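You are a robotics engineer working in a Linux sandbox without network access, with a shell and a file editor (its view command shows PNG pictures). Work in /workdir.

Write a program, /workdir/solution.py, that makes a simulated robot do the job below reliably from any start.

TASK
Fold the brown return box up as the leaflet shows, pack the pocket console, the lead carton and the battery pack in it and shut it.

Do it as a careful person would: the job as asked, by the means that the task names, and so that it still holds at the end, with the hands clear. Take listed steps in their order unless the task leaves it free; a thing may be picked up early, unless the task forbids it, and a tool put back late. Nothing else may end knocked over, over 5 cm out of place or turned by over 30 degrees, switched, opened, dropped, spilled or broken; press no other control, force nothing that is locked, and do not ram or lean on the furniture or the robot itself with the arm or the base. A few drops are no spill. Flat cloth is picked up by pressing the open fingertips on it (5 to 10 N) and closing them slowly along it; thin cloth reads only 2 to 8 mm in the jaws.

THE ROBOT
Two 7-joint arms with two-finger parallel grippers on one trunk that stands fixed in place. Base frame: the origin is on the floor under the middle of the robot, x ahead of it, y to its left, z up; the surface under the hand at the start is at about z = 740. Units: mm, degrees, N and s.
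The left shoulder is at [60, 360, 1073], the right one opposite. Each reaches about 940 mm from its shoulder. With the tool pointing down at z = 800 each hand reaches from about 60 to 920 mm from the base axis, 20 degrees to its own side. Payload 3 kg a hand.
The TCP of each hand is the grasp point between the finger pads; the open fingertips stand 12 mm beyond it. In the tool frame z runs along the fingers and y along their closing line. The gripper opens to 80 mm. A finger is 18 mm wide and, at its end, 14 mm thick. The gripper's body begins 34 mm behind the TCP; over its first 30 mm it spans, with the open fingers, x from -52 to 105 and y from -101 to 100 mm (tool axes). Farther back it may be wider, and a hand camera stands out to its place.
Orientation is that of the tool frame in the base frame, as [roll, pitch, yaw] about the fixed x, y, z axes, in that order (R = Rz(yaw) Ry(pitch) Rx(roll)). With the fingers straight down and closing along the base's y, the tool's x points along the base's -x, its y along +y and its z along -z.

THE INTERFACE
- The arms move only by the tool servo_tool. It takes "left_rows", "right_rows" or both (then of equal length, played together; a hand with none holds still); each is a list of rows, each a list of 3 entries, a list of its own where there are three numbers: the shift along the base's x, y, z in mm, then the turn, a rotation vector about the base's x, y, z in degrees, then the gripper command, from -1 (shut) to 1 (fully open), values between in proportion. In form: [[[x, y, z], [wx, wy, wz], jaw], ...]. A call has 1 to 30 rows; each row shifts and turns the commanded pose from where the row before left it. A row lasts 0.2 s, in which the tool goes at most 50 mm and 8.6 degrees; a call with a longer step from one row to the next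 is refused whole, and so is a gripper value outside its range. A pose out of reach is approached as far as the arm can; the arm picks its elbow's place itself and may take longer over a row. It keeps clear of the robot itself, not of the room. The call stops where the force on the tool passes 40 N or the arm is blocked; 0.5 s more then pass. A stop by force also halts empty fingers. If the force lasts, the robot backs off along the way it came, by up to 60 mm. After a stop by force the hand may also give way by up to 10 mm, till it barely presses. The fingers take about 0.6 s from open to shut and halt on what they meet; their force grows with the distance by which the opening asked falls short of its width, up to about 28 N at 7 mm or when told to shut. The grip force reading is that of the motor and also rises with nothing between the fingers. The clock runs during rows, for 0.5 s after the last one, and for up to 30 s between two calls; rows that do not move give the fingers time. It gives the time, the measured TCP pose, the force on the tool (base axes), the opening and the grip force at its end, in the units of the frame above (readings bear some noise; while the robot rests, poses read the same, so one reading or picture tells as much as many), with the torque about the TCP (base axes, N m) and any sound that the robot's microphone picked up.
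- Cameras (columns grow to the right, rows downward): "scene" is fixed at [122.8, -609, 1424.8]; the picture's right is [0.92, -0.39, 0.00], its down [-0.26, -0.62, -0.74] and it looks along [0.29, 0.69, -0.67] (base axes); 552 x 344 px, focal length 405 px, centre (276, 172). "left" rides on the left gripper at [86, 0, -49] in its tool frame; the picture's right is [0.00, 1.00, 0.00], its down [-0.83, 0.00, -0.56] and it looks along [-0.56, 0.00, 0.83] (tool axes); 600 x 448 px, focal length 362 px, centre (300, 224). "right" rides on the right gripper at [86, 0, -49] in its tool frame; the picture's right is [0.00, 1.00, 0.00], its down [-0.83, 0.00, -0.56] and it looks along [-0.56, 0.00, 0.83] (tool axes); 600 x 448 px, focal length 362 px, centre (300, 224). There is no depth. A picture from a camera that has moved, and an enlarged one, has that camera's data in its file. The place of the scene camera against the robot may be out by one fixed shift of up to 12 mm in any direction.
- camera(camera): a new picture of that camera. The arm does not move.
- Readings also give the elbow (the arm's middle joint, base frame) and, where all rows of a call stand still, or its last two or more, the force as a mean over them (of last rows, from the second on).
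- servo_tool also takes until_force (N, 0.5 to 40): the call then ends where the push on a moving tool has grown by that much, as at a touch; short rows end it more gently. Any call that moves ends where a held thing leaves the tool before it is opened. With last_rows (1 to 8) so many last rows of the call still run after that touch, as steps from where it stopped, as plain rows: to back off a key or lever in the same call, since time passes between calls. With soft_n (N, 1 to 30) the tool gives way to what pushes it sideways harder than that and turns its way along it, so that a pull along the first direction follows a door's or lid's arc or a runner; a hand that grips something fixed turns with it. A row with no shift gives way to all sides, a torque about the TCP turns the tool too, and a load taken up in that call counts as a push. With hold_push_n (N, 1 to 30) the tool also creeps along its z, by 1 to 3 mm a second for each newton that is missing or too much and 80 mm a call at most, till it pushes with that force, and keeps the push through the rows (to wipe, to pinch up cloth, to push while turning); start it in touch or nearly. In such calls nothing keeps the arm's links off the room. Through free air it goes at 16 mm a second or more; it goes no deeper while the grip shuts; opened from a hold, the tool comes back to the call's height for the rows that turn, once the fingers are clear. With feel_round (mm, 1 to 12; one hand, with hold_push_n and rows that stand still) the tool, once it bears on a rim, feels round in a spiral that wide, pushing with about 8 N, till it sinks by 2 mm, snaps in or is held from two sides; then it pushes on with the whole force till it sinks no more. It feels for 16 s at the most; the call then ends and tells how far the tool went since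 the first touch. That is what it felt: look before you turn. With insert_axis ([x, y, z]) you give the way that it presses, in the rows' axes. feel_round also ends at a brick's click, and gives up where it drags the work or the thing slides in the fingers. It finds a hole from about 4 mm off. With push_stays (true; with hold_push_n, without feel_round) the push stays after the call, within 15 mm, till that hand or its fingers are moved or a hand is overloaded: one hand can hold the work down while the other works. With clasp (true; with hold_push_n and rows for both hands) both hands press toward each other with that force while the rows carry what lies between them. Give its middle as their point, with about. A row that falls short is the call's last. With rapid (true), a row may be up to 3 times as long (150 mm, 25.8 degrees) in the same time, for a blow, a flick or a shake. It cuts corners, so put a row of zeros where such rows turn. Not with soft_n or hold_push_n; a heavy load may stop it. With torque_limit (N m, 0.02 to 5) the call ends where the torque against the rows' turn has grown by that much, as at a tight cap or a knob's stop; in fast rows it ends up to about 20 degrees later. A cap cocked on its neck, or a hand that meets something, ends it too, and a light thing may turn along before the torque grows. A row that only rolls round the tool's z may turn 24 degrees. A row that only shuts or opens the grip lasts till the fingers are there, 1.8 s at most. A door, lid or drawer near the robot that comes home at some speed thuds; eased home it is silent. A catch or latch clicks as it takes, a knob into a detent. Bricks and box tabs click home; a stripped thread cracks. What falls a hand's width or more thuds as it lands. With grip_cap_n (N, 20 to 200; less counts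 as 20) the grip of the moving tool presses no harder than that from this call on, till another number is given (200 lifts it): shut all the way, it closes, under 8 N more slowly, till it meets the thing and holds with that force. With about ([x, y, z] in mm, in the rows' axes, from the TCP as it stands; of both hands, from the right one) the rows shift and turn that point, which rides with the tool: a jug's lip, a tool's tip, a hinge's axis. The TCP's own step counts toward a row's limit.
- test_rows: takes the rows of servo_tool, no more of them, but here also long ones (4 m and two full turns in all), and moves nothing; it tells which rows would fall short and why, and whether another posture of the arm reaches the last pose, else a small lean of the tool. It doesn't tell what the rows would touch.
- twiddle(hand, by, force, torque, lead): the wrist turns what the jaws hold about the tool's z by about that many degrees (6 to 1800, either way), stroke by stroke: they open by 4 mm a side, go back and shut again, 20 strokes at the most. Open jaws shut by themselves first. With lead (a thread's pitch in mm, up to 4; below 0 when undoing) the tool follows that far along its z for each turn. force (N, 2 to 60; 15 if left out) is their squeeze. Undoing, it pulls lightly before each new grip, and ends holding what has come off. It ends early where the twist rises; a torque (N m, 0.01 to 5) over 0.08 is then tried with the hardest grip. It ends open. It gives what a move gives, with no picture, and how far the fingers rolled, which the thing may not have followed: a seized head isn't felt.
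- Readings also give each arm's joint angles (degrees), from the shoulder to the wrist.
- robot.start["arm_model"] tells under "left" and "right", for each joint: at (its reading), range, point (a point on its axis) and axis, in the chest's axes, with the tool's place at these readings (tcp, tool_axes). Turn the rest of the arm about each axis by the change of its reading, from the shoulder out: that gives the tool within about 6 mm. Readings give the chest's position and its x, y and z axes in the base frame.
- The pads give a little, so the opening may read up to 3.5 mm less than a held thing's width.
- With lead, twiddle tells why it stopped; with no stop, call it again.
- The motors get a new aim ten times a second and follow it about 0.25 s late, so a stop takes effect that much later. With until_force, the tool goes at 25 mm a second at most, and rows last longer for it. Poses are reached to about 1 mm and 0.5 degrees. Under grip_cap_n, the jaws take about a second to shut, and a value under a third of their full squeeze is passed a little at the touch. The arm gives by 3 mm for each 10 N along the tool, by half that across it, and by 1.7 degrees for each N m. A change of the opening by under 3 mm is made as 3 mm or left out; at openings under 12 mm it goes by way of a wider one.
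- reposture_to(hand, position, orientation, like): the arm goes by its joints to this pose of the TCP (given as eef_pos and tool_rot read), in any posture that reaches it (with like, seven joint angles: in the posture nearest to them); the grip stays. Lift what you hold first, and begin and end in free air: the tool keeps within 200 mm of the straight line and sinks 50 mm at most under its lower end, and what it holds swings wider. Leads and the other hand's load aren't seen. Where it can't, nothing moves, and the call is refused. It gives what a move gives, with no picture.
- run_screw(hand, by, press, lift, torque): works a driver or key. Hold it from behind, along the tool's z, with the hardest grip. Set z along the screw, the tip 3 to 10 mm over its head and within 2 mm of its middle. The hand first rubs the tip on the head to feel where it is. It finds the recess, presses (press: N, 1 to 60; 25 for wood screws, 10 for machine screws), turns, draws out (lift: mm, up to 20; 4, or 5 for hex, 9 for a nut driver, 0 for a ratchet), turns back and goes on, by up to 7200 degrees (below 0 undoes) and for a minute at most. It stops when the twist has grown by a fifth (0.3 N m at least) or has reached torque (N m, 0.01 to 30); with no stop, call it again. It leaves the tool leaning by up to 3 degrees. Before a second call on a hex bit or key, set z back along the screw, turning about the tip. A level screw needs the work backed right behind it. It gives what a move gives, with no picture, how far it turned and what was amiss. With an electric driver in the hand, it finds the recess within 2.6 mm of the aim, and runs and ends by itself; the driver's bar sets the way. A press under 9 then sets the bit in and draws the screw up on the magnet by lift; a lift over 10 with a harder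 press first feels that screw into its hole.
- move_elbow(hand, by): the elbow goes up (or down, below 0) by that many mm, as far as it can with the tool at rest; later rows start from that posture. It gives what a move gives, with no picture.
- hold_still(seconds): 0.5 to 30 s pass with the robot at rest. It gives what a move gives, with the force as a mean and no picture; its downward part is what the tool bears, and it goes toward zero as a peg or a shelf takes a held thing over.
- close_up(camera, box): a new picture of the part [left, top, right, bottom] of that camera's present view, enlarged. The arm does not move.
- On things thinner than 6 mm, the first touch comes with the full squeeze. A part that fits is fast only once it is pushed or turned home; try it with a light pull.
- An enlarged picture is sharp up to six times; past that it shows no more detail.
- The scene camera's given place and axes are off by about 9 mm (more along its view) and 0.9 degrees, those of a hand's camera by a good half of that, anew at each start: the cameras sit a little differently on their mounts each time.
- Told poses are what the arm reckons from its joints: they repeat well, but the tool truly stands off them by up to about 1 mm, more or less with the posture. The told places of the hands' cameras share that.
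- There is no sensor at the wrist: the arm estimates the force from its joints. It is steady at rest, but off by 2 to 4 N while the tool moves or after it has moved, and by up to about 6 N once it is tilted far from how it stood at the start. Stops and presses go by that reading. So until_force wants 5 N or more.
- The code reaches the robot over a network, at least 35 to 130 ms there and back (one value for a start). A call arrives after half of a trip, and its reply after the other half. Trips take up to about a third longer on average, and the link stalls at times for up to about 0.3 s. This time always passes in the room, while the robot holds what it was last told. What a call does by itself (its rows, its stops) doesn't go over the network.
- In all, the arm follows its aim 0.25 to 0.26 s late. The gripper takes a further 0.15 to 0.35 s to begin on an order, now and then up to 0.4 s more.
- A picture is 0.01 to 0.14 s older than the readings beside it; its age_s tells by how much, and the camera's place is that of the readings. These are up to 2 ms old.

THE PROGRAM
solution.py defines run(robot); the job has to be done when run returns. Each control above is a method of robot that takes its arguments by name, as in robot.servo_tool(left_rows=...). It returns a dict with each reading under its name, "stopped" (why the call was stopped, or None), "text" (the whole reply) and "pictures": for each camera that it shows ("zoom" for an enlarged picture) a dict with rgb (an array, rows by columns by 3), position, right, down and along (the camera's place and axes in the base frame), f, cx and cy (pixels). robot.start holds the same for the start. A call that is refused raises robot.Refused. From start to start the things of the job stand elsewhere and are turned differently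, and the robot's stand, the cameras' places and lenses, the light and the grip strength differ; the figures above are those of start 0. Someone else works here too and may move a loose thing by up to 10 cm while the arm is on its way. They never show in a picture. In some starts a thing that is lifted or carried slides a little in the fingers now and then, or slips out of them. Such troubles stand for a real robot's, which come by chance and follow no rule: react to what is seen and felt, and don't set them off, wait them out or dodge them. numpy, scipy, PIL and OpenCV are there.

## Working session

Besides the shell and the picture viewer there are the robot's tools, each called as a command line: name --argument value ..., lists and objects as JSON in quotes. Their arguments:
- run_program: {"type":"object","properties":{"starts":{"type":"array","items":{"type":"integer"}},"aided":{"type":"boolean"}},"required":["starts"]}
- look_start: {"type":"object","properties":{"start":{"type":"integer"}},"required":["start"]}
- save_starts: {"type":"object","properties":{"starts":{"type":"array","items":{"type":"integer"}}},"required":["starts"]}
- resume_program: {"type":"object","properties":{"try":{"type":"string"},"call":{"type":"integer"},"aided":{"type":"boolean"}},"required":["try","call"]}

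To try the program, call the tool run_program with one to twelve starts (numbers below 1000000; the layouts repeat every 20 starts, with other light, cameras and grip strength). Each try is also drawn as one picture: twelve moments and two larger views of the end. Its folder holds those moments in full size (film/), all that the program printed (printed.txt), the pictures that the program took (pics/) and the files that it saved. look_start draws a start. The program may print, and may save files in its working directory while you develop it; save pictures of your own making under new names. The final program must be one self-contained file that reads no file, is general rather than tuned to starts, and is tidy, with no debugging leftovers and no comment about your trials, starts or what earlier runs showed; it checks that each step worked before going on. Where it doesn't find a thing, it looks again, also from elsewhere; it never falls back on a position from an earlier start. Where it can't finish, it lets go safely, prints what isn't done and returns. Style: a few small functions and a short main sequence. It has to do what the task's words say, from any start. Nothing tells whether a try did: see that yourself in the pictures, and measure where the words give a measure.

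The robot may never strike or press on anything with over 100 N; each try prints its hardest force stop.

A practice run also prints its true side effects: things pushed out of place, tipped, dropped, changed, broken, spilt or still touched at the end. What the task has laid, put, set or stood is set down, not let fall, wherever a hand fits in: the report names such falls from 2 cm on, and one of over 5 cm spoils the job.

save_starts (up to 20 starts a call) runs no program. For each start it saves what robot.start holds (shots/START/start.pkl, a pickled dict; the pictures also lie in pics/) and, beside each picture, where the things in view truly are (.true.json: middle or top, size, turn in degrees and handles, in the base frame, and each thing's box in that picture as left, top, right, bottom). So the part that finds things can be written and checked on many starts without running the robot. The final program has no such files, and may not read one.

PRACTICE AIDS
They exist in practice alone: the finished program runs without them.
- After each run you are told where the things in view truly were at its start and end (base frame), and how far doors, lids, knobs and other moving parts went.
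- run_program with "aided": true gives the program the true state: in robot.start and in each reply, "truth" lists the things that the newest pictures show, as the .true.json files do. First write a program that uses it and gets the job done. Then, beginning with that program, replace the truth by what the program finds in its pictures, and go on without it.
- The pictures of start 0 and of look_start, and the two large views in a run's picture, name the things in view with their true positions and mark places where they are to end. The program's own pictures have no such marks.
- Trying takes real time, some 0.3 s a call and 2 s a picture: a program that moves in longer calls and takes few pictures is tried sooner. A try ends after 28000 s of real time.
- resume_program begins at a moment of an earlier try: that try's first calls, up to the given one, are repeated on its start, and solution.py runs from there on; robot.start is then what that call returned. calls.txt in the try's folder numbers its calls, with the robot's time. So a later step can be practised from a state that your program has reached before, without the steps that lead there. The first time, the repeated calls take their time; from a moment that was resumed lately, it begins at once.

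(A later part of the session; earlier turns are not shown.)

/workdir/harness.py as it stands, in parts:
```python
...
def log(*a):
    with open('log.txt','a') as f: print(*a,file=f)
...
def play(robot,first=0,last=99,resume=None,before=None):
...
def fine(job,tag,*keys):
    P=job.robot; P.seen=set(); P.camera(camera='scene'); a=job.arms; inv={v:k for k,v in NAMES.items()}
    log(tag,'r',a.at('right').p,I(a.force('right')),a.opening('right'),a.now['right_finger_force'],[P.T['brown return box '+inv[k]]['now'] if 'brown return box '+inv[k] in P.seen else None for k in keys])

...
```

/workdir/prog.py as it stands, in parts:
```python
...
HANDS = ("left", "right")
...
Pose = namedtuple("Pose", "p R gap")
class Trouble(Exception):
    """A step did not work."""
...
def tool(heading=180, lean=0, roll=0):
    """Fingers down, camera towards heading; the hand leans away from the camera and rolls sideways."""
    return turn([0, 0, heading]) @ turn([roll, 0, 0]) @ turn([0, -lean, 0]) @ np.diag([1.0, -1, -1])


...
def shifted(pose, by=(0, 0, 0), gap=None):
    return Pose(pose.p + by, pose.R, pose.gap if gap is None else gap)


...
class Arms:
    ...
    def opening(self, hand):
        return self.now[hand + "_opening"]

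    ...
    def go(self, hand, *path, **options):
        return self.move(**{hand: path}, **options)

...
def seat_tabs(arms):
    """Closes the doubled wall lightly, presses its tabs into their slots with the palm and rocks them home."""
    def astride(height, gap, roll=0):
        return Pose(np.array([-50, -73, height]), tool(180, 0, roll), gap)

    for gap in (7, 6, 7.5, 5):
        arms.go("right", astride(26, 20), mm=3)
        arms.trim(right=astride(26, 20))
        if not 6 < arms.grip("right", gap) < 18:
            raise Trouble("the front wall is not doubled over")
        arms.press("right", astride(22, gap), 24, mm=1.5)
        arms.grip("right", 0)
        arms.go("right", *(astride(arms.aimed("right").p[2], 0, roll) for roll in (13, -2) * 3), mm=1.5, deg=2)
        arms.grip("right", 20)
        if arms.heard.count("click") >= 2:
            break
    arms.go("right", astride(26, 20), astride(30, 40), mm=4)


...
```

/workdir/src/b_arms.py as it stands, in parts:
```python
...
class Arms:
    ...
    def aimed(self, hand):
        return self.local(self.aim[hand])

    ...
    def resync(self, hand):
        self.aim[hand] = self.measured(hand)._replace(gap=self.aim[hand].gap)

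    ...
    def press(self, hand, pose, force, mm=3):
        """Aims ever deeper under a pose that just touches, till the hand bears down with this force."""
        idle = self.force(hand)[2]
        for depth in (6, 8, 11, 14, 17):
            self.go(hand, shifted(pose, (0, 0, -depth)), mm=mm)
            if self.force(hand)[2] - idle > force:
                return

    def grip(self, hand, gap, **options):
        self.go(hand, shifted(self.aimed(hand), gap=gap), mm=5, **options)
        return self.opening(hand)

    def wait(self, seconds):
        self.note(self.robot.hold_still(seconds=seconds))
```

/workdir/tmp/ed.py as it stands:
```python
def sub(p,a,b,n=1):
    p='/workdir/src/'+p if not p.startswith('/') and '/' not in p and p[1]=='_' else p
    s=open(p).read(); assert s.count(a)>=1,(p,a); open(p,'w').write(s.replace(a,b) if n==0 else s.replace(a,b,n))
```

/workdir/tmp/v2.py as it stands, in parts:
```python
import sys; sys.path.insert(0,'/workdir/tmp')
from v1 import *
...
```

```bash
cd /workdir; cat src/f_packing.py src/g_main.py; cat l ll build.sh; ls runs | tail -20
```

```text
# ---------------------------------------------------------------- packing

# slot: u, v and the hand's heading in the box; the carton is held off its middle, so that the fingers miss the ears
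Item = namedtuple("Item", "name size tint slot off_middle squeeze")
ITEMS = [Item("pocket console", (112, 54, 18), "purple", (-39, 4, 270), 0, 200),
         Item("lead carton", (85, 42, 20), "orange", (39, 32, 180), 18, 20),
         Item("battery pack", (58, 44, 17), "teal", (38, -27, 270), 0, 200)]


def holding(item, floor, heading, gap=0):
    """The pose in which the fingers are round an item whose middle lies over that point of a floor."""
    return put(floor, tool(heading), gap, (-item.off_middle, 0, 18.5))


def item_solids(item, state):
    length, width, height = item.size
    floor = state.get("floor", 0)
    return [to_base(place_of(state), block((-length / 2, length / 2), (-width / 2, width / 2), (floor, floor + height)))]


def locate(job, item, shot):
    """The item's place, and the height of what it lies on, if the shot shows it."""
    def solids_of(state):
        return item_solids(item, state)

    thing = ndimage.binary_fill_holes(shot.shows("grey", item.tint)).astype("f4")
    foreign = shot.shows(*{"purple", "orange", "teal", "yellow", "red"} - {item.tint})
    gain = shot.from_above(3 * shot.shows(item.tint) + 1.5 * thing - 1 - 2 * foreign, item.size[2] + 4)
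    state, score = best_match(gain, solids_of, {}, range(0, 180, 6))
    spot = to_base(place_of(state), (0, 0, 0))
    on_card = (abs(to_frame(job.arms.place, spot)[:2]) < 90).all()
    state["floor"] = 3 if on_card else 8 * (job.room_at("board", [spot]).item() < 0)
    looks, ranges = [(cv2.blur(thing, (3, 3)), thing, shot.shows("mat", "board", "card"))], dict(x=10, y=10, yaw=8)
    state, support = fit([shot], looks, solids_of, settle([shot], looks, solids_of, [state], ranges), ranges)
    return state if score > .8 and support > 8 else None


def find(job, item):
    """Looks for the item on the order board, then around the box, then all over the table."""
    board = GRID.reshape(-1, 2)[job.room["board"].argmin()]
    beside = [job.arms.place[:2] + (0, y) for y in (-100, 150)]
    for spot in (board, *beside, (480, -320), (700, -250), (700, 50)):
        hand = "left" if spot[1] > 150 else "right"
        with recovering(job):
            shot, = job.shoot_from(**{hand: view(to_frame(job.arms.place, (*spot, TABLE)), tilt=20)})
            state = locate(job, item, shot)
            if state:
                return state
    raise Trouble(f"the {item.name} is not found")


def pick(job, item, state):
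    """Takes the item across its width, after a last look from just above it. Gives the pose of the grasp."""
    arms, width = job.arms, item.size[1]
    for approach in range(4):
        middle = to_frame(arms.place, to_base(place_of(state), (0, 0, state["floor"])))
        heading = 135 + (state["yaw"] - arms.place[2] - 135) % 180
        grasp = holding(item, middle, heading, width + (8 if state["floor"] == 3 else 18))
        if approach and np.linalg.norm(grasp.p[:2] - arms.at("right").p[:2]) < 10:
            break
        arms.travel(height=130, right=raised(grasp, 85))
        state = locate(job, item, job.shoot("right")) or find(job, item)
    arms.go("right", raised(grasp, 48), mm=15)
    if not arms.go("right", grasp, mm=5, until_force=9):
        raise Trouble(f"the fingers met something beside the {item.name}")
    if abs(arms.grip("right", 0, grip_cap_n=item.squeeze) - width + 1) > 4:
        raise Trouble(f"the {item.name} is not in the jaws")
    return grasp


def set_down(arms, item, pose):
    """Carries the item over a pose and lowers it. Lets go only if it has come down onto that floor."""
    arms.travel(height=84, carrying=True, right=raised(shifted(pose, gap=0), 84))
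    if arms.opening("right") < item.size[1] - 8:
        raise Trouble(f"the {item.name} has slipped out")
    arms.go("right", shifted(pose, (0, 0, -2), 0), mm=5, carrying=True, until_force=8)
    if arms.at("right").p[2] > pose.p[2] + 12:
        return False
    arms.grip("right", item.size[1] + 5, grip_cap_n=200)
    arms.go("right", raised(arms.aimed("right"), 84), mm=12)
    return True


def is_packed(job, item, shot):
    state = locate(job, item, shot)
    corners = state and to_frame(job.arms.place, item_solids(item, state)[0][0])
    return bool(state) and (abs(corners[:, :2] - (0, 7)) < (89, 69)).all()


def pack(job):
    homes = {}
    for attempt in range(9):
        shot = job.look(v=30)[0]
        missing = [item for item in ITEMS if not is_packed(job, item, shot)]
        if not missing:
            return
        item = missing[0]
        state = find(job, item)
        with recovering(job):
            grasp = pick(job, item, state)
            home = homes.setdefault(item, job.arms.world(grasp))
            poses = holding(item, (*item.slot[:2], 3), item.slot[2]), job.arms.local(home)
            if not any(set_down(job.arms, item, pose) for pose in poses):
                raise Trouble(f"there is no room for the {item.name}")
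    raise Trouble("not all three things lie in the box")


# ---------------------------------------------------------------- shutting

def on_lid(back, lid, distance, roll, gap=0):
    """The left hand with the back of a fingertip on the outer face of the lid."""
    return put((-10, *along_lid(back, lid, distance) + 1.5 * unit(back + lid - 90)), tool(180, 0, roll), gap, (0, -14 - gap / 2, 12))


def over_hinge(ajar):
    """The left hand's open fingers on the back wall and on the lid, which they keep so far ajar."""
    cos, sin = unit(ajar)
    roll = ajar + np.degrees(np.arcsin((1.5 - 1.5 * sin + 10.5 * cos) / 80))
    return put((-10, 78, 42), tool(180, 0, roll), 80, (0, 40, 12))


def in_front(v, z, lean=55, edge=9):
    return put((10, v, z), tool(90, lean), 60, (edge, 0, 12))


def on_flap(lid, flap, distance):
    angle = 90 + lid + flap
    return in_front(*along_lid(90, lid) + distance * unit(angle) + 1.5 * unit(angle - 90))


def swing_lid_over(job):
    """Pushes lid and back wall up from behind, till the left hand holds the lid ajar over the box."""
    arms, back, lid = job.arms, job.box["back"], job.box["lid"]
    pin(job, "right", 10, -73, tool(90, 70), gap=60, top=54)
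    stages = [(back - 4, lid, 62)] * int(back + lid < 95)
    stages += [stage for stage in ((40, 22, 58), (52, 28, 52)) if sum(stage[:2]) > back + lid] + [(64, 36, 45)]
    first, *rest = [raised(on_lid(back, lid, 126, roll), 90) for back, lid, roll in stages]
    for R in (tool(180, 0, 30), first.R):
        arms.travel(height=230, left=Pose(first.p + (0, 50, 140), R, 0))
    arms.travel(height=0, left=shifted(first, (0, 50, 35)))
    arms.go("left", first, mm=25)
    arms.go("left", *rest, mm=8, deg=3)
    arms.go("left", *(on_lid(64, 36, distance, 45, gap) for distance, gap in ((120, 20), (112, 40), (100, 60), (85, 80), (72, 80))), mm=5)
    arms.go("left", *(on_lid(back, lid, 80, roll, 80) for back, lid, roll in (
        (78, 36, 44), (90, 38, 42), (91, 48, 38), (91, 58, 35))), over_hinge(27), mm=5, deg=3)


def tuck_flap(arms):
    """Bends the flap under with the right hand and lowers the lid, so that the flap goes in behind the front wall."""
    arms.go("right", in_front(-76, 60, 70, -9), in_front(-125, 62, 70, -9), in_front(-125, 135), in_front(-85, 135), mm=30, deg=6)
    arms.go("right", on_flap(63, 45, 16), *(on_flap(63, flap, 24) for flap in (70, 90, 108)), mm=6)
    for lid, flap, distance in ((68, 108, 26), (73, 106, 22), (77, 103, 15)):
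        arms.move(mm=4, deg=1, left=[over_hinge(90 - lid)], right=[on_flap(lid, flap, distance)])
    arms.go("right", shifted(arms.aimed("right"), (0, -15, 3)), in_front(-110, 90), mm=5)


def press_lid(arms):
    arms.go("left", *map(over_hinge, (8, 4, 1, -2)), mm=3, deg=1)
    arms.go("left", over_hinge(10), mm=4, deg=2)
    arms.go("left", *(shifted(arms.aimed("left"), by) for by in ((0, 10, 5), (0, 15, 110))), mm=10)


def lid_slope(job, shots):
    """How far the lid stands ajar: the slope at which its print looks alike in both shots."""
    def likeness(ajar):
        u, way = np.meshgrid(np.arange(-80, 80, 2.), np.arange(20, 135, 2.))
        v, z = np.moveaxis(along_lid(job.box["back"], 0, 0) + (0, 1.5) + way[..., None] * unit(180 - ajar), -1, 0)
        faces = [sample(shot.light, shot.pixels(to_base(job.arms.place, np.dstack([u, v, z])))) for shot in shots]
        return np.corrcoef([(face - cv2.blur(face, (15, 15))).ravel() for face in faces])[0, 1]

    best, ajar = max((likeness(ajar), ajar) for ajar in range(-6, 40))
    return ajar if best > .4 else 90


def shut(job):
    shapes = [{}] + [dict(back=back, lid=lid, flap=flap) for back, lid, flap in ((89, 91, 88), (70, 55, 60), (45, 35, 55))]
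    ajar = 90
    for attempt in range(4):
        with recovering(job):
            if ajar > 13:
                swing_lid_over(job)
                tuck_flap(job.arms)
            else:
                job.arms.travel(height=170, left=shifted(over_hinge(16), (0, 10, 5)))
            press_lid(job.arms)
        shots = job.look("back", "lid", v=20, shapes=shapes)
        ajar = lid_slope(job, shots) if job.box["back"] > 80 else 90
        if ajar < 3:
            return
    raise Trouble("the lid does not stay shut")


# ---------------------------------------------------------------- the job

@contextmanager
def recovering(job):
    """Lets go if the attempt inside fails, so that the caller can look and try again."""
    try:
        yield
    except Trouble as trouble:
        print("Looking again:", trouble)
        let_go(job)


def let_go(job):
    """Sets down what is carried, eases the jaws open and takes the hands up and apart, the higher one first."""
    arms = job.arms
    for hand in sorted(HANDS, key=lambda hand: -arms.at(hand).p[2]):
        with suppress(Trouble):
            if arms.aim[hand].gap == 0 and arms.opening(hand) > 30:
                arms.go(hand, shifted(arms.aimed(hand), (0, 0, 15 - arms.aimed(hand).p[2])), mm=5, until_force=8)
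            if arms.aim[hand].gap == 0 and arms.opening(hand) > 1:
                arms.grip(hand, min(arms.opening(hand) + 12, 80))
        with suppress(Trouble):
            up = raised(shifted(arms.aimed(hand), (0, 0, 50)), 150)
            arms.go(hand, up, mm=15)
            arms.go(hand, shifted(up, (0, SIDE[hand] * 100, 30)))
        if arms.at(hand).p[2] > 140:
            arms.untwist(hand)


STEPS = [
    ("find the box", Job.survey),
    ("make room for the tray", lambda job: make_room(job, TRAY_NEEDS, slide_blank)),
    ("fold the sides up", fold_sides),
    ("fold the ears in", fold_ears),
    ("fold the front wall", fold_front_wall),
    ("make room for the lid", lambda job: make_room(job, LID_NEEDS, slide_tray)),
    ("crease the flap", fold_flap),
    ("crease the wings", fold_wings),
    ("fold the back wall", fold_back_wall),
    ("pack the console, the carton and the battery", pack),
    ("shut the lid", shut),
]


def run(robot):
    job = Job(robot)
    for number, (_, step) in enumerate(STEPS):
        try:
            step(job)
        except (Trouble, robot.Refused) as trouble:
            let_go(job)
            print(f"Stopped: {trouble}. Not done:", ", ".join(name for name, _ in STEPS[number:]))
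            return
    print("The box is folded, packed and shut.")
#!/bin/bash
d=$(ls -d /workdir/runs/* | tail -1); echo $d; cut -c1-${1:-220} $d/log.txt | head -${2:-60}
#!/bin/bash
# logs of the newest batch, one line a step
n=$(ls /workdir/runs | tail -1 | cut -d_ -f1)
for d in $(ls -d /workdir/runs/* | tail -${1:-1}); do echo "#### $(basename $d)"; sed 's/ look / /; s/^== \([0-9]*\) .* call /\n=\1 @/' $d/log.txt | cut -c1-${2:-170} | tr '\n' '|' | sed 's/||/\n/g'; echo; grep -A12 Traceback $d/printed.txt | tail -6; done
#!/bin/bash
cd /workdir && cat src/[a-z]_*.py > prog.py
081_start0
081_start1
081_start2
081_start3
082_start1
083_start1
084_start1
085_start0
086_start0
086_start1
086_start2
086_start3
087_start1
088_start2
089_start2
090_start3
091_start4
091_start5
091_start6
091_start7
```

resume_program --try "091_start5" --call 195 --aided true

```text
start 5: the program ran to its end; ended at 401 s after 3 calls; force stops 0; side effects: parcel front is still touched; parcel inner is still touched; parcel left back ear is still touched; picture: runs/092_start5/film.png
truly, at the start (base frame, mm): brown return box middle [469.0, 63.0, 741.0], turned -12.0 degrees; pocket console middle [431.0, -269.0, 757.0], turned -72.0 degrees; brown return box inside top [469.0, 65.0, 743.0], turned -12.0 degrees; lead carton middle [518.0, -245.0, 758.0], turned -79.0 degrees; battery pack middle [600.0, -223.0, 756.0], turned -69.0 degrees; order board middle [508.0, -248.0, 744.0], turned -75.0 degrees; brown return box front wall middle [448.0, -37.0, 741.0], turned to -0.0 degrees (shut 90.0, open 0.0); brown return box back wall middle [491.0, 163.0, 741.0], turned to -0.0 degrees (shut 90.0, open 0.0); brown return box right side middle [589.0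, 38.0, 741.0], turned to 0.0 degrees (shut 90.0, open 0.0); brown return box wall top middle [442.0, -65.0, 741.0], turned to -0.0 degrees (shut 90.0, open 0.0); brown return box left side middle [350.0, 89.0, 741.0], turned to 0.0 degrees (shut 90.0, open 0.0); brown return box right front ear middle [567.0, -62.0, 741.0], turned to -0.0 degrees (shut 90.0, open 0.0); brown return box right back ear middle [610.0, 137.0, 741.0], turned to 0.0 degrees (shut 90.0, open 0.0); brown return box inner wall middle [436.0, -93.0, 741.0], turned to -0.0 degrees (shut 90.0, open 0.0); brown return box left front ear middle [328.0, -11.0, 741.0], turned to -0.0 degrees (shut 90.0, open 0.0); brown return box left back ear middle [371.0, 188.0, 741.0], turned to 0.0 degrees (shut 90.0, open 0.0)
truly, at the end (base frame, mm): brown return box middle [477.0, 66.0, 741.0], turned -6.0 degrees; brown return box inside top [477.0, 68.0, 743.0], turned -6.0 degrees; battery pack middle [600.0, -223.0, 756.0], turned -69.0 degrees; brown return box left front ear middle [402.0, 0.0, 768.0], turned to 89.8 degrees (shut 90.0, open 0.0); brown return box back wall middle [487.0, 168.0, 741.0], turned to 0.0 degrees (shut 90.0, open 0.0); brown return box inner wall middle [471.0, 2.0, 769.0], turned to 89.4 degrees (shut 90.0, open 0.0); brown return box front wall middle [469.0, -10.0, 767.0], turned to 90.2 degrees (shut 90.0, open 0.0); brown return box wall top middle [470.0, -6.0, 793.0], turned to 77.5 degrees (shut 90.0, open 0.0); brown return box left back ear middle [416.0, 150.0, 767.0], turned to 81.9 degrees (shut 90.0, open 0.0); brown return box right back ear middle [553.0, 136.0, 767.0], turned to 83.4 degrees (shut 90.0, open 0.0); brown return box left side middle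 [380.0, 76.0, 767.0], turned to 89.0 degrees (shut 90.0, open 0.0); brown return box right front ear middle [537.0, -13.0, 767.0], turned to 89.8 degrees (shut 90.0, open 0.0); brown return box right side middle [573.0, 57.0, 767.0], turned to 89.2 degrees (shut 90.0, open 0.0); brown return box lid middle [496.0, 264.0, 741.0], turned to -0.0 degrees (shut 90.0, open 0.0); brown return box left lid wing middle [386.0, 278.0, 742.0], turned to 0.0 degrees (shut 90.0, open 0.0); brown return box right lid wing middle [608.0, 257.0, 742.0], turned to 0.5 degrees (shut 90.0, open 0.0)
truly, parts that move: brown return box front wall turns from 90 (shut) to 0 (open) degrees: -0 at the start, -0.7 to 90.6 on the way, 90.2 at the end; brown return box back wall turns from 90 (shut) to 0 (open) degrees: -0 at the start, -2 to 0.2 on the way, 0 at the end; brown return box right side turns from 90 (shut) to 0 (open) degrees: 0 at the start, 0 to 154.1 on the way, 89.2 at the end; brown return box wall top turns from 90 (shut) to 0 (open) degrees: -0 at the start, -0.1 to 90.5 on the way, 77.5 at the end; brown return box left side turns from 90 (shut) to 0 (open) degrees: 0 at the start, 0 to 147 on the way, 89 at the end; brown return box right front ear turns from 90 (shut) to 0 (open) degrees: -0 at the start, -56.8 to 144.8 on the way, 89.8 at the end; brown return box right back ear turns from 90 (shut) to 0 (open) degrees: 0 at the start, -55.4 to 145.4 on the way, 83.4 at the end; brown return box inner wall turns from 90 (shut) to 0 (open) degrees: -0 at the start, -0 to 89.4 on the way, 89.4 at the end
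```

```bash
cd /workdir; cat runs/092_start5/log.txt; tail -5 runs/091_start5/calls.txt | cut -c1-200; sed -n 185,200p runs/091_start5/calls.txt | cut -c1-220; cat runs/092_start5/printed.txt | tail
```

```text
['time_s: 397.3', 'right_eef_pos: [418.9, 2.3, 766.9]', 'right_tool_rot: [179.4, 0.2, 174.2]', 'right_force: [-1.8, 0.3, 9.4]', 'right_mean force: [-1.52, 1.34, 9.51]', 'right_ft_torque: [0.38, -0.42, 0.12]', 'right_opening: 18.2', 'right_finger_force: 22.5', 'right_joint angles: [74.8, 32.0, -24.9, 131.6, 36.6, 22.3, 24.8]', 'right_elbow: [154.0, -146.2, 1301.0]', "right joints allow a turn about the tool's z of: [110.0, -300.0]"]
18.2 21.7
17.9 21.2
17.6 20.5
217 434.8 s reposture_to
218 435.6 s servo_tool
219 436.5 s servo_tool
220 437.9 s servo_tool
221 438.0 s camera
185 376.9 s servo_tool
186 379.0 s servo_tool
187 383.6 s hold_still
188 386.4 s servo_tool
189 388.9 s servo_tool
190 390.6 s servo_tool
191 392.2 s servo_tool
192 393.5 s servo_tool
193 394.8 s servo_tool
194 395.6 s servo_tool
195 397.3 s servo_tool
196 399.7 s servo_tool
197 400.9 s servo_tool
198 402.4 s reposture_to
199 405.2 s servo_tool
200 407.2 s servo_tool
```

```bash
cd /workdir; cat > solution.py <<'E'
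import sys; sys.path.insert(0,'/workdir')
from harness import *
def probe(job):
    a=job.arms
    for h in HANDS: a.resync(h)
    a.aim['right']=a.aim['right']._replace(gap=7); a.aim['left']=a.aim['left']._replace(gap=28)
    b=job.robot.T['brown return box']; log('place',a.place,b['centre'],b['yaw'])
    def astride(height, gap, roll=0): return Pose(np.array([-50, -73, height]), tool(180, 0, roll), gap)
    K=('front','top','inner')
    fine(job,'start',*K)
    a.wait(2); fine(job,'wait',*K)
    a.go('right',astride(32,7),mm=1.5); fine(job,'up6',*K)
    a.go('right',astride(26,7),mm=1.5); fine(job,'down',*K)
    a.press('right',astride(22,7),24,mm=1.5); fine(job,'press',*K); log(a.heard)
    a.grip('right',0); fine(job,'grip0',*K); log(a.heard)
    for roll in (13,-2)*3:
        a.go('right',astride(a.aimed('right').p[2],0,roll),mm=1.5,deg=2); fine(job,f'roll{roll}',*K); log(a.heard)
    a.grip('right',20); fine(job,'open',*K)
def run(robot): play(robot,4,4,resume='091_start5',before=probe)
E
grep -n "" runs/091_start7/log.txt | sed -n 15,32p | cut -c1-200
```

```text
15:#174 ns=84(88) top=31(16)
16:#206 ns=90 front=89 top=92(88) inner=88(92)
17:== 5 make room for the lid from call 206
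18:#216 (518,121,3) 
19:== 6 crease the flap from call 216
20:#245 flap=56
21:== 7 crease the wings from call 245
22:#268 
23:#292 
24:#320 
25:#344 fw=33(29)
26:#366 fw=94
27:#382 nw=91 fw=90
28:== 8 fold the back wall from call 382
29:#404 back=36 lid=6 flap=38
30:== 9 pack the console, the carton and the battery from call 404
31:#408 
32:#424 
```

resume_program --try "091_start5" --call 195 --aided true

```text
start 5: the program ran to its end; ended at 441 s after 34 calls; force stops 4, the hardest at 41 N; side effects: parcel roll is still touched; parcel right back ear is still touched; parcel left back ear is still touched; picture: runs/093_start5/film.png
truly, at the start (base frame, mm): brown return box middle [469.0, 63.0, 741.0], turned -12.0 degrees; pocket console middle [431.0, -269.0, 757.0], turned -72.0 degrees; brown return box inside top [469.0, 65.0, 743.0], turned -12.0 degrees; lead carton middle [518.0, -245.0, 758.0], turned -79.0 degrees; battery pack middle [600.0, -223.0, 756.0], turned -69.0 degrees; order board middle [508.0, -248.0, 744.0], turned -75.0 degrees; brown return box front wall middle [448.0, -37.0, 741.0], turned to -0.0 degrees (shut 90.0, open 0.0); brown return box back wall middle [491.0, 163.0, 741.0], turned to -0.0 degrees (shut 90.0, open 0.0); brown return box right side middle [589.0, 38.0, 741.0], turned to 0.0 degrees (shut 90.0, open 0.0); brown return box wall top middle [442.0, -65.0, 741.0], turned to -0.0 degrees (shut 90.0, open 0.0); brown return box left side middle [350.0, 89.0, 741.0], turned to 0.0 degrees (shut 90.0, open 0.0); brown return box right front ear middle [567.0, -62.0, 741.0], turned to -0.0 degrees (shut 90.0, open 0.0); brown return box right back ear middle [610.0, 137.0, 741.0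], turned to 0.0 degrees (shut 90.0, open 0.0); brown return box inner wall middle [436.0, -93.0, 741.0], turned to -0.0 degrees (shut 90.0, open 0.0); brown return box left front ear middle [328.0, -11.0, 741.0], turned to -0.0 degrees (shut 90.0, open 0.0); brown return box left back ear middle [371.0, 188.0, 741.0], turned to 0.0 degrees (shut 90.0, open 0.0)
truly, at the end (base frame, mm): brown return box middle [476.0, 69.0, 742.0], turned -5.0 degrees; brown return box inside top [476.0, 71.0, 743.0], turned -5.0 degrees; battery pack middle [600.0, -223.0, 756.0], turned -69.0 degrees; brown return box left front ear middle [402.0, 3.0, 767.0], turned to 89.6 degrees (shut 90.0, open 0.0); brown return box back wall middle [486.0, 171.0, 742.0], turned to -0.3 degrees (shut 90.0, open 0.0); brown return box inner wall middle [470.0, 0.0, 767.0], turned to 86.2 degrees (shut 90.0, open 0.0); brown return box front wall middle [469.0, -7.0, 767.0], turned to 89.5 degrees (shut 90.0, open 0.0); brown return box wall top middle [469.0, -4.0, 792.0], turned to 92.9 degrees (shut 90.0, open 0.0); brown return box left back ear middle [415.0, 153.0, 768.0], turned to 81.4 degrees (shut 90.0, open 0.0); brown return box right back ear middle [552.0, 141.0, 768.0], turned to 79.6 degrees (shut 90.0, open 0.0); brown return box left side middle [380.0, 78.0, 767.0], turned to 89.6 degrees (shut 90.0, open 0.0); brown return box right side middle [573.0, 60.0, 767.0], turned to 89.6 degrees (shut 90.0, open 0.0); brown return box lid middle [495.0, 268.0, 742.0], turned to 0.0 degrees (shut 90.0, open 0.0); brown return box left lid wing middle [384.0, 281.0, 742.0], turned to 0.0 degrees (shut 90.0, open 0.0); brown return box right lid wing middle [606.0, 261.0, 742.0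], turned to 0.5 degrees (shut 90.0, open 0.0); brown return box lid flap middle [504.0, 360.0, 742.0], turned to 0.1 degrees (shut 90.0, open 0.0)
truly, parts that move: brown return box front wall turns from 90 (shut) to 0 (open) degrees: -0 at the start, -0 to 90.5 on the way, 89.5 at the end; brown return box back wall turns from 90 (shut) to 0 (open) degrees: -0 at the start, -1.1 to 0.2 on the way, -0.3 at the end; brown return box right side turns from 90 (shut) to 0 (open) degrees: 0 at the start, 0 to 89.7 on the way, 89.6 at the end; brown return box wall top turns from 90 (shut) to 0 (open) degrees: -0 at the start, -0 to 94.1 on the way, 92.9 at the end; brown return box left side turns from 90 (shut) to 0 (open) degrees: 0 at the start, 0 to 89.7 on the way, 89.6 at the end; brown return box right front ear turns from 90 (shut) to 0 (open) degrees: -0 at the start, -0 to -0 on the way, -0 at the end; brown return box right back ear turns from 90 (shut) to 0 (open) degrees: 0 at the start, 0 to 83.5 on the way, 79.6 at the end; brown return box inner wall turns from 90 (shut) to 0 (open) degrees: -0 at the start, -0 to 107.1 on the way, 86.2 at the end
```

```bash
cd /workdir; ./l
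```

```text
/workdir/runs/093_start5
place [474.   69.3  -5.5] [477.0, 66.0, 741.0] -6.0
start r [-48.5 -72.1  26.9] (-2,0,9) 18.2 21.7 [90.1, 78.4, 88.0]
wait r [-48.4 -72.2  26.9] (-2,-0,10) 17.6 20.6 [90.2, 77.2, 89.7]
up6 r [-50.8 -74.7  28.1] (-1,1,2) 9.2 20.6 [89.9, 73.1, 107.1]
down r [-50.6 -74.   26.1] (-2,-2,10) 9.5 8.0 [90.2, 79.7, 100.7]
 #166 r:JOLT41 <>
 #168 r:JOLT41 <>
 #169 r:JOLT41 <>
press r [-49.5 -72.1  18.9] (-7,-9,37) 9.5 8.6 [89.6, 90.8, 89.7]
click, click
grip0 r [-49.4 -72.   18.9] (-7,-9,37) 9.5 26.1 [89.6, 90.8, 89.7]
click, click
 #174 r:JOLT40 <>
roll13 r [-48.4 -70.9  18.5] (-4,-4,35) 11.8 26.1 [90.5, 93.9, 86.7]
click, click
roll-2 r [-48.5 -71.5  19. ] (-3,1,36) 9.5 25.7 [89.5, 93.9, 86.6]
click, click
roll13 r [-48.3 -70.8  18.7] (-4,-4,34) 11.8 26.2 [90.5, 94.0, 86.6]
click, click
roll-2 r [-48.2 -71.5  18.9] (-4,-0,35) 9.5 26.3 [89.5, 94.1, 86.5]
click, click
roll13 r [-47.9 -70.7  18.6] (-4,-5,33) 12.0 25.7 [90.5, 94.0, 86.6]
click, click
roll-2 r [-47.8 -71.3  18.6] (-2,-0,36) 9.5 25.9 [89.5, 94.1, 86.4]
click, click
open r [-47.9 -72.2  19.2] (-2,-1,2) 20.4 0.0 [89.5, 92.9, 86.2]
== 4 end at call 188
```

```bash
cd /workdir; cat > tmp/e1.py <<'E'
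import sys; sys.path.insert(0,'/workdir/tmp')
from ed import sub
sub('src/e_folding.py','''        if not 6 < arms.grip("right", gap) < 18:
            raise Trouble("the front wall is not doubled over")
''','''        for height in (32, 35, 38):
            if arms.grip("right", gap) > 12:  # the tabs have caught on the floor
                arms.go("right", astride(height, gap), mm=1.5)
        if not 6 < arms.opening("right") < 14:
            raise Trouble("the front wall is not doubled over")
''')
sub('src/g_main.py','''        with suppress(Trouble):
            if arms.aim[hand].gap == 0 and arms.opening(hand) > 30:
                arms.go(hand, shifted(arms.aimed(hand), (0, 0, 15 - arms.aimed(hand).p[2])), mm=5, until_force=8)
            if arms.aim[hand].gap == 0 and arms.opening(hand) > 1:
                arms.grip(hand, min(arms.opening(hand) + 12, 80))
''','''        with suppress(Trouble):
            if arms.aim[hand].gap == 0 and arms.opening(hand) > 35:
                arms.go(hand, shifted(arms.aimed(hand), (0, 0, 15 - arms.aimed(hand).p[2])), mm=5, until_force=8)
        with suppress(Trouble):
            if arms.opening(hand) > 1:
                arms.grip(hand, np.clip(arms.opening(hand) + 10, 40, 80))
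''')
E
cat tmp/ed.py; python3 tmp/e1.py; ./build.sh; grep -n "caught on the floor" prog.py; cat > solution.py <<'E'
import sys; sys.path.insert(0,'/workdir')
from harness import *
def run(robot): play(robot)
E
```

```text
def sub(p,a,b,n=1):
    p='/workdir/src/'+p if not p.startswith('/') and '/' not in p and p[1]=='_' else p
    s=open(p).read(); assert s.count(a)>=1,(p,a); open(p,'w').write(s.replace(a,b) if n==0 else s.replace(a,b,n))
862:            if arms.grip("right", gap) > 12:  # the tabs have caught on the floor
```

run_program --starts '[4,5,6,8]' --aided true

```text
start 4: the program ran to its end; ended at 1212 s after 630 calls; force stops 0; side effects: none; picture: runs/094_start4/film.png
truly, at the start (base frame, mm): brown return box middle [469.0, 257.0, 741.0], turned -19.0 degrees; pocket console middle [434.0, -201.0, 757.0], turned -15.0 degrees; brown return box inside top [469.0, 259.0, 743.0], turned -19.0 degrees; lead carton middle [462.0, -116.0, 758.0], turned -22.0 degrees; battery pack middle [489.0, -35.0, 756.0], turned -12.0 degrees; order board middle [459.0, -125.0, 744.0], turned -18.0 degrees; brown return box back wall middle [502.0, 354.0, 741.0], turned to -0.0 degrees (shut 90.0, open 0.0); brown return box left back ear middle [387.0, 393.0, 741.0], turned to 0.0 degrees (shut 90.0, open 0.0); brown return box left side middle [353.0, 297.0, 741.0], turned to 0.0 degrees (shut 90.0, open 0.0); brown return box lid middle [534.0, 445.0, 741.0], turned to 0.0 degrees (shut 90.0, open 0.0); brown return box left lid wing middle [430.0, 485.0, 741.0], turned to 0.0 degrees (shut 90.0, open 0.0); brown return box right back ear middle [617.0, 313.0, 741.0], turned to 0.0 degrees (shut 90.0, open 0.0); brown return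 box right side middle [584.0, 217.0, 741.0], turned to 0.0 degrees (shut 90.0, open 0.0); brown return box front wall middle [435.0, 160.0, 741.0], turned to -0.0 degrees (shut 90.0, open 0.0); brown return box right lid wing middle [640.0, 412.0, 741.0], turned to 0.0 degrees (shut 90.0, open 0.0); brown return box inner wall middle [416.0, 106.0, 741.0], turned to -0.0 degrees (shut 90.0, open 0.0)
truly, at the end (base frame, mm): brown return box middle [438.0, 182.0, 741.0], turned 4.0 degrees; pocket console middle [402.0, 181.0, 752.0], turned 94.0 degrees; brown return box inside top [438.0, 183.0, 743.0], turned 4.0 degrees; lead carton middle [476.0, 218.0, 753.0], turned 5.0 degrees; battery pack middle [468.0, -32.0, 756.0], turned -11.0 degrees; order board middle [459.0, -125.0, 744.0], turned -18.0 degrees; brown return box lid flap middle [421.0, 418.0, 878.0], turned to 38.9 degrees (shut 90.0, open 0.0); brown return box wall top middle [443.0, 108.0, 793.0], turned to 88.6 degrees (shut 90.0, open 0.0); brown return box front wall middle [444.0, 105.0, 767.0], turned to 89.4 degrees (shut 90.0, open 0.0); brown return box inner wall middle [443.0, 112.0, 768.0], turned to 90.5 degrees (shut 90.0, open 0.0); brown return box left front ear middle [376.0, 104.0, 767.0], turned to 89.6 degrees (shut 90.0, open 0.0); brown return box right side middle [535.0, 189.0, 767.0], turned to 89.2 degrees (shut 90.0, open 0.0); brown return box lid middle [425.0, 356.0, 815.0], turned to -0.0 degrees (shut 90.0, open 0.0); brown return box left lid wing middle [335.0, 340.0, 832.0], turned to 91.6 degrees (shut 90.0, open 0.0); brown return box right lid wing middle [518.0, 354.0, 832.0], turned to 90.0 degrees (shut 90.0, open 0.0); brown return box left side middle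 [341.0, 175.0, 767.0], turned to 89.2 degrees (shut 90.0, open 0.0)
truly, parts that move: brown return box back wall turns from 90 (shut) to 0 (open) degrees: -0 at the start, -2.8 to 83.7 on the way, 36.8 at the end; brown return box left back ear turns from 90 (shut) to 0 (open) degrees: 0 at the start, -23 to 145.2 on the way, 84.8 at the end; brown return box left side turns from 90 (shut) to 0 (open) degrees: 0 at the start, 0 to 146.1 on the way, 89.2 at the end; brown return box lid turns from 90 (shut) to 0 (open) degrees: 0 at the start, -0.2 to 12.1 on the way, -0 at the end; brown return box left lid wing turns from 90 (shut) to 0 (open) degrees: 0 at the start, 0 to 155.4 on the way, 91.6 at the end; brown return box right back ear turns from 90 (shut) to 0 (open) degrees: 0 at the start, -54.6 to 145.4 on the way, 84.9 at the end; brown return box right side turns from 90 (shut) to 0 (open) degrees: 0 at the start, 0 to 154.3 on the way, 89.2 at the end; brown return box front wall turns from 90 (shut) to 0 (open) degrees: -0 at the start, -0.2 to 90.5 on the way, 89.4 at the end

start 5: the program ran to its end; ended at 947 s after 447 calls; force stops 1, the hardest at 40 N; side effects: none; picture: runs/094_start5/film.png
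truly, at the start (base frame, mm): brown return box middle [469.0, 63.0, 741.0], turned -12.0 degrees; pocket console middle [431.0, -269.0, 757.0], turned -72.0 degrees; brown return box inside top [469.0, 65.0, 743.0], turned -12.0 degrees; lead carton middle [518.0, -245.0, 758.0], turned -79.0 degrees; battery pack middle [600.0, -223.0, 756.0], turned -69.0 degrees; order board middle [508.0, -248.0, 744.0], turned -75.0 degrees; brown return box front wall middle [448.0, -37.0, 741.0], turned to -0.0 degrees (shut 90.0, open 0.0); brown return box back wall middle [491.0, 163.0, 741.0], turned to -0.0 degrees (shut 90.0, open 0.0); brown return box right side middle [589.0, 38.0, 741.0], turned to 0.0 degrees (shut 90.0, open 0.0); brown return box wall top middle [442.0, -65.0, 741.0], turned to -0.0 degrees (shut 90.0, open 0.0); brown return box left side middle [350.0, 89.0, 741.0], turned to 0.0 degrees (shut 90.0, open 0.0); brown return box right front ear middle [567.0, -62.0, 741.0], turned to -0.0 degrees (shut 90.0, open 0.0); brown return box right back ear middle [610.0, 137.0, 741.0], turned to 0.0 degrees (shut 90.0, open 0.0); brown return box inner wall middle [436.0, -93.0, 741.0], turned to -0.0 degrees (shut 90.0, open 0.0); brown return box left front ear middle [328.0, -11.0, 741.0], turned to -0.0 degrees (shut 90.0, open 0.0); brown return box left back ear middle [371.0, 188.0, 741.0], turned to 0.0 degrees (shut 90.0, open 0.0)
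truly, at the end (base frame, mm): brown return box wall top middle [470.0, -9.0, 793.0], turned to 86.3 degrees (shut 90.0, open 0.0); brown return box lid middle [463.0, 72.0, 792.0], turned to 92.7 degrees (shut 90.0, open 0.0); brown return box front wall middle [470.0, -12.0, 767.0], turned to 89.4 degrees (shut 90.0, open 0.0); brown return box inner wall middle [470.0, -5.0, 768.0], turned to 92.9 degrees (shut 90.0, open 0.0); brown return box lid flap middle [469.0, 0.0, 771.0], turned to 87.0 degrees (shut 90.0, open 0.0); order board middle [508.0, -248.0, 744.0], turned -75.0 degrees; brown return box back wall middle [456.0, 142.0, 767.0], turned to 87.5 degrees (shut 90.0, open 0.0); brown return box left lid wing middle [372.0, 60.0, 773.0], turned to 92.4 degrees (shut 90.0, open 0.0); brown return box right lid wing middle [555.0, 77.0, 773.0], turned to 88.5 degrees (shut 90.0, open 0.0); brown return box left side middle [367.0, 56.0, 767.0], turned to 89.3 degrees (shut 90.0, open 0.0); brown return box right side middle [560.0, 73.0, 767.0], turned to 89.3 degrees (shut 90.0, open 0.0); box leaflet middle [800.0, 231.0, 873.0], turned -76.0 degrees
truly, parts that move: brown return box front wall turns from 90 (shut) to 0 (open) degrees: -0 at the start, -0.3 to 90.5 on the way, 89.4 at the end; brown return box back wall turns from 90 (shut) to 0 (open) degrees: -0 at the start, -1.1 to 90.5 on the way, 87.5 at the end; brown return box right side turns from 90 (shut) to 0 (open) degrees: 0 at the start, 0 to 154.2 on the way, 89.3 at the end; brown return box wall top turns from 90 (shut) to 0 (open) degrees: -0 at the start, -0.2 to 87.6 on the way, 86.3 at the end; brown return box left side turns from 90 (shut) to 0 (open) degrees: 0 at the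 start, 0 to 146.7 on the way, 89.3 at the end; brown return box right front ear turns from 90 (shut) to 0 (open) degrees: -0 at the start, -56.9 to 145 on the way, 89.6 at the end; brown return box right back ear turns from 90 (shut) to 0 (open) degrees: 0 at the start, -54.9 to 145.2 on the way, 89.5 at the end; brown return box inner wall turns from 90 (shut) to 0 (open) degrees: -0 at the start, -0 to 113.2 on the way, 92.9 at the end

start 6: the program ran to its end; ended at 954 s after 447 calls; force stops 1, the hardest at 40 N; side effects: none; picture: runs/094_start6/film.png
truly, at the start (base frame, mm): brown return box middle [492.0, 3.0, 741.0], turned 4.0 degrees; pocket console middle [436.0, -417.0, 757.0], turned 14.0 degrees; lead carton middle [418.0, -329.0, 758.0], turned 7.0 degrees; battery pack middle [401.0, -246.0, 756.0], turned 17.0 degrees; brown return box right side middle [614.0, 12.0, 741.0], turned to 0.0 degrees (shut 90.0, open 0.0); brown return box right back ear middle [606.0, 113.0, 741.0], turned to 0.0 degrees (shut 90.0, open 0.0); box leaflet middle [874.0, 36.0, 873.0], turned -80.0 degrees; brown return box right front ear middle [621.0, -91.0, 741.0], turned to -0.0 degrees (shut 90.0, open 0.0); brown return box back wall middle [485.0, 105.0, 741.0], turned to -0.0 degrees (shut 90.0, open 0.0); brown return box right lid wing middle [589.0, 213.0, 741.0], turned to 0.0 degrees (shut 90.0, open 0.0); brown return box front wall middle [499.0, -99.0, 741.0], turned to -0.0 degrees (shut 90.0, open 0.0); brown return box wall top middle [501.0, -128.0, 741.0], turned to -0.0 degrees (shut 90.0, open 0.0); brown return box inner wall middle [503.0, -156.0, 741.0], turned to -0.0 degrees (shut 90.0, open 0.0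); order board middle [420.0, -339.0, 744.0], turned 11.0 degrees; brown return box lid middle [478.0, 202.0, 741.0], turned to 0.0 degrees (shut 90.0, open 0.0); brown return box left side middle [370.0, -6.0, 741.0], turned to 0.0 degrees (shut 90.0, open 0.0)
truly, at the end (base frame, mm): brown return box middle [513.0, 55.0, 741.0], turned 5.0 degrees; brown return box wall top middle [520.0, -18.0, 793.0], turned to 88.9 degrees (shut 90.0, open 0.0); brown return box lid middle [513.0, 62.0, 791.0], turned to 93.5 degrees (shut 90.0, open 0.0); brown return box front wall middle [520.0, -21.0, 767.0], turned to 89.4 degrees (shut 90.0, open 0.0); brown return box inner wall middle [519.0, -14.0, 768.0], turned to 90.3 degrees (shut 90.0, open 0.0); brown return box lid flap middle [519.0, -10.0, 769.0], turned to 86.2 degrees (shut 90.0, open 0.0); brown return box back wall middle [506.0, 133.0, 767.0], turned to 87.6 degrees (shut 90.0, open 0.0); brown return box left lid wing middle [421.0, 51.0, 772.0], turned to 90.8 degrees (shut 90.0, open 0.0); brown return box left side middle [417.0, 47.0, 767.0], turned to 89.4 degrees (shut 90.0, open 0.0); brown return box right side middle [610.0, 64.0, 767.0], turned to 89.4 degrees (shut 90.0, open 0.0); order board middle [420.0, -339.0, 744.0], turned 11.0 degrees; box leaflet middle [874.0, 36.0, 873.0], turned -80.0 degrees; yellow cloth middle [799.0, -414.0, 766.0], its own corners [[800.0, -432.0, 741.0], [791.0, -308.0, 741.0], [777.0, -493.0, 755.0], [820.0, -527.0, 741.0]], 20% lying open
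truly, parts that move: brown return box right side turns from 90 (shut) to 0 (open) degrees: 0 at the start, 0 to 153.9 on the way, 89.4 at the end; brown return box right back ear turns from 90 (shut) to 0 (open) degrees: 0 at the start, -54.8 to 145.4 on the way, 89.5 at the end; brown return box right front ear turns from 90 (shut) to 0 (open) degrees: -0 at the start, -55.9 to 144.6 on the way, 89.6 at the end; brown return box back wall turns from 90 (shut) to 0 (open) degrees: -0 at the start, -1.1 to 90.5 on the way, 87.6 at the end; brown return box right lid wing turns from 90 (shut) to 0 (open) degrees: 0 at the start, 0 to 158.5 on the way, 90.2 at the end; brown return box front wall turns from 90 (shut) to 0 (open) degrees: -0 at the start, -0.3 to 90.5 on the way, 89.4 at the end; brown return box wall top turns from 90 (shut) to 0 (open) degrees: -0 at the start, -0.1 to 90.9 on the way, 88.9 at the end; brown return box inner wall turns from 90 (shut) to 0 (open) degrees: -0 at the start, -0 to 110.3 on the way, 90.3 at the end

start 8: the program ran to its end; ended at 1065 s after 533 calls; force stops 0; side effects: none; picture: runs/094_start8/film.png
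truly, at the start (base frame, mm): brown return box middle [416.0, 185.0, 741.0], turned 17.0 degrees; pocket console middle [580.0, -197.0, 757.0], turned 12.0 degrees; brown return box inside top [415.0, 186.0, 743.0], turned 17.0 degrees; lead carton middle [565.0, -109.0, 758.0], turned 5.0 degrees; battery pack middle [551.0, -25.0, 756.0], turned 15.0 degrees; brown return box right side middle [533.0, 220.0, 741.0], turned to 0.0 degrees (shut 90.0, open 0.0); brown return box right back ear middle [503.0, 318.0, 741.0], turned to 0.0 degrees (shut 90.0, open 0.0); brown return box right front ear middle [562.0, 122.0, 741.0], turned to -0.0 degrees (shut 90.0, open 0.0); order board middle [567.0, -119.0, 744.0], turned 9.0 degrees; brown return box back wall middle [386.0, 283.0, 741.0], turned to -0.0 degrees (shut 90.0, open 0.0); brown return box front wall middle [446.0, 87.0, 741.0], turned to -0.0 degrees (shut 90.0, open 0.0); brown return box right lid wing middle [463.0, 411.0, 741.0], turned to 0.0 degrees (shut 90.0, open 0.0); brown return box wall top middle [454.0, 59.0, 741.0], turned to -0.0 degrees (shut 90.0, open 0.0); yellow cloth middle [749.0, -213.0, 766.0], its own corners [[750.0, -231.0, 741.0], [741.0, -108.0, 741.0], [727.0, -293.0, 755.0], [770.0, -327.0, 741.0]], 20% lying open; box leaflet middle [840.0, 252.0, 873.0], turned -76.0 degrees; brown return box inner wall middle [462.0, 32.0, 741.0], turned to -0.0 degrees (shut 90.0, open 0.0)
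truly, at the end (base frame, mm): brown return box middle [438.0, 181.0, 741.0], turned 4.0 degrees; pocket console middle [400.0, 181.0, 752.0], turned 94.0 degrees; brown return box inside top [438.0, 183.0, 743.0], turned 4.0 degrees; lead carton middle [475.0, 217.0, 753.0], turned 4.0 degrees; battery pack middle [480.0, 151.0, 751.0], turned 95.0 degrees; brown return box wall top middle [443.0, 108.0, 793.0], turned to 89.7 degrees (shut 90.0, open 0.0); brown return box inner wall middle [443.0, 112.0, 767.0], turned to 89.5 degrees (shut 90.0, open 0.0); brown return box right side middle [535.0, 188.0, 767.0], turned to 89.2 degrees (shut 90.0, open 0.0); brown return box front wall middle [444.0, 105.0, 767.0], turned to 89.4 degrees (shut 90.0, open 0.0); brown return box right back ear middle [502.0, 261.0, 767.0], turned to 84.8 degrees (shut 90.0, open 0.0); brown return box back wall middle [432.0, 278.0, 757.0], turned to 36.5 degrees (shut 90.0, open 0.0); brown return box left side middle [342.0, 175.0, 767.0], turned to 90.0 degrees (shut 90.0, open 0.0); brown return box lid flap middle [422.0, 418.0, 878.0], turned to 39.7 degrees (shut 90.0, open 0.0); brown return box left back ear middle [365.0, 252.0, 767.0], turned to 85.9 degrees (shut 90.0, open 0.0); brown return box right lid wing middle [519.0, 353.0, 832.0], turned to 90.1 degrees (shut 90.0, open 0.0); brown return box lid middle [426.0, 356.0, 815.0], turned to -0.0 degrees (shut 90.0, open 0.0)
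truly, parts that move: brown return box right side turns from 90 (shut) to 0 (open) degrees: 0 at the start, 0 to 154.3 on the way, 89.2 at the end; brown return box right back ear turns from 90 (shut) to 0 (open) degrees: 0 at the start, -54.9 to 145.3 on the way, 84.8 at the end; brown return box right front ear turns from 90 (shut) to 0 (open) degrees: -0 at the start, -57.3 to 144.6 on the way, 89.6 at the end; brown return box back wall turns from 90 (shut) to 0 (open) degrees: -0 at the start, -1.1 to 83 on the way, 36.5 at the end; brown return box front wall turns from 90 (shut) to 0 (open) degrees: -0 at the start, -0.5 to 90.5 on the way, 89.4 at the end; brown return box right lid wing turns from 90 (shut) to 0 (open) degrees: 0 at the start, 0 to 157.4 on the way, 90.1 at the end; brown return box wall top turns from 90 (shut) to 0 (open) degrees: -0 at the start, -0.1 to 92 on the way, 89.7 at the end; brown return box inner wall turns from 90 (shut) to 0 (open) degrees: -0 at the start, -0 to 109.3 on the way, 89.5 at the end
```

```bash
cd /workdir; ./ll 4
```

```text
#### 094_start4
|=0 @0|#21 (468,257,-19) 
=1 @21|#30 (448,296,-16) 
=2 @30| #49 l:the arm was blocked (arm near the other arm) <look:502>|PRINT Looking again: a move was stopped: stopped in row 3 (left hand): the arm was blocked (arm |#58 ns=32|#82 ns=21|#104 fs=32|#125 fs=91|#143 ns=86
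=3 @143|#165 |#183 
=4 @183|#200 top=31(18)|#234 F33 ns=89 front=89 top=90 inner=90
=5 @234|#244 (432,183,3) 
=6 @244|#275 flap=54
=7 @275|#296 fs=89|#322 |#348 fw=32(29)|#368 fw=93|#384 nw=92 fw=90
=8 @384|#407 back=37 flap=39
=9 @407|#411 | #418 MOVED  console (0,-2,0)|#430 |#451 |#471 |#502 |#524 |#554 |#577 |#603 |FAILED not all three things lie in the box|
#### 094_start5
|=0 @0|#20 (469,63,-12) 
=1 @20|#28 
=2 @28| #42 l:JOLT40 <pry_up:696>|#48 ns=29|#70 ns=21 fs=33|#89 fs=91|#109 ns=87
=3 @109|#131 |#151 
=4 @151|#171 ns=85 top=32(21)|#205 ns=89 fs=89 front=89 top=87 inner=92
=5 @205|#215 (457,70,3) 
=6 @215|#246 flap=55
=7 @246|#267 |#290 fw=34(29)|#310 fw=94|#327 nw=93 fw=88
=8 @327|#349 back=38 flap=40
=9 @349|#353 | #362 MOVED  console (2,1,0)|#372 | #376 MOVED d carton (-52,-12,0)|#394 |#417 
=10 @417| #437 MOVED  console (0,-2,0)| #437 MOVED d carton (-1,-2,0)| #437 MOVED ery pack (0,-2,0)|#447 back=88 lid=93(89) flap=87
=11 @447|
#### 094_start6
|=0 @0|#22 (491,2,4) 
=1 @22|#30 (499,52,-4) |#38 
=2 @38|#58 ns=32|#79 ns=20 fs=34|#98 fs=91|#116 ns=87
=3 @116|#137 |#159 
=4 @159|#178 ns=85 top=31(17) inner=3(15)| #190 l:JOLT40 <roll_strip:846>| #196 r:left-tool <>|#215 ns=89 front=89 top=90 inner=90
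=5 @215|#226 
=6 @226|#257 flap=56
=7 @257|#276 |#300 fw=35(30)|#320 fw=93|#336 nw=92 fw=90
=8 @336|#359 back=35 lid=10 flap=37
=9 @359|#363 |#380 |#396 | #399 MOVED ery pack (1,-60,0)| #400 MOVED ery pack (1,-14,0)| #401 MOVED ery pack (0,-12,0)|#418 
=10 @418| #438 MOVED  console (0,-2,0)| #438 MOVED d carton (0,-2,0)| #438 MOVED ery pack (1,-2,0)|#447 back=88 lid=94(106) flap=86
=11 @447|
#### 094_start8
|=0 @0|#22 (416,185,17) 
=1 @22|#30 (470,238,-9) |#38 
=2 @38|#61 ns=30|#81 ns=18 fs=34|#99 fs=91|#116 ns=87
=3 @116|#135 |#155 
=4 @155|#172 top=32(17)|#205 F36 ns=90 front=89 top=91 inner=88
=5 @205|#216 (433,184,3) 
=6 @216|#247 flap=54
=7 @247|#269 |#292 fw=34|#311 fw=93|#329 nw=92 fw=90
=8 @329|#350 fs=89 back=37 flap=40
=9 @350|#354 | #363 MOVED  console (-1,2,0)|#374 |#393 | #403 MOVED ery pack (0,2,1)|#415 |#437 |#457 |#478 | #487 MOVED ery pack (-1,2,1)|#497 |#519 |FAILED not all three things lie in the box|
```

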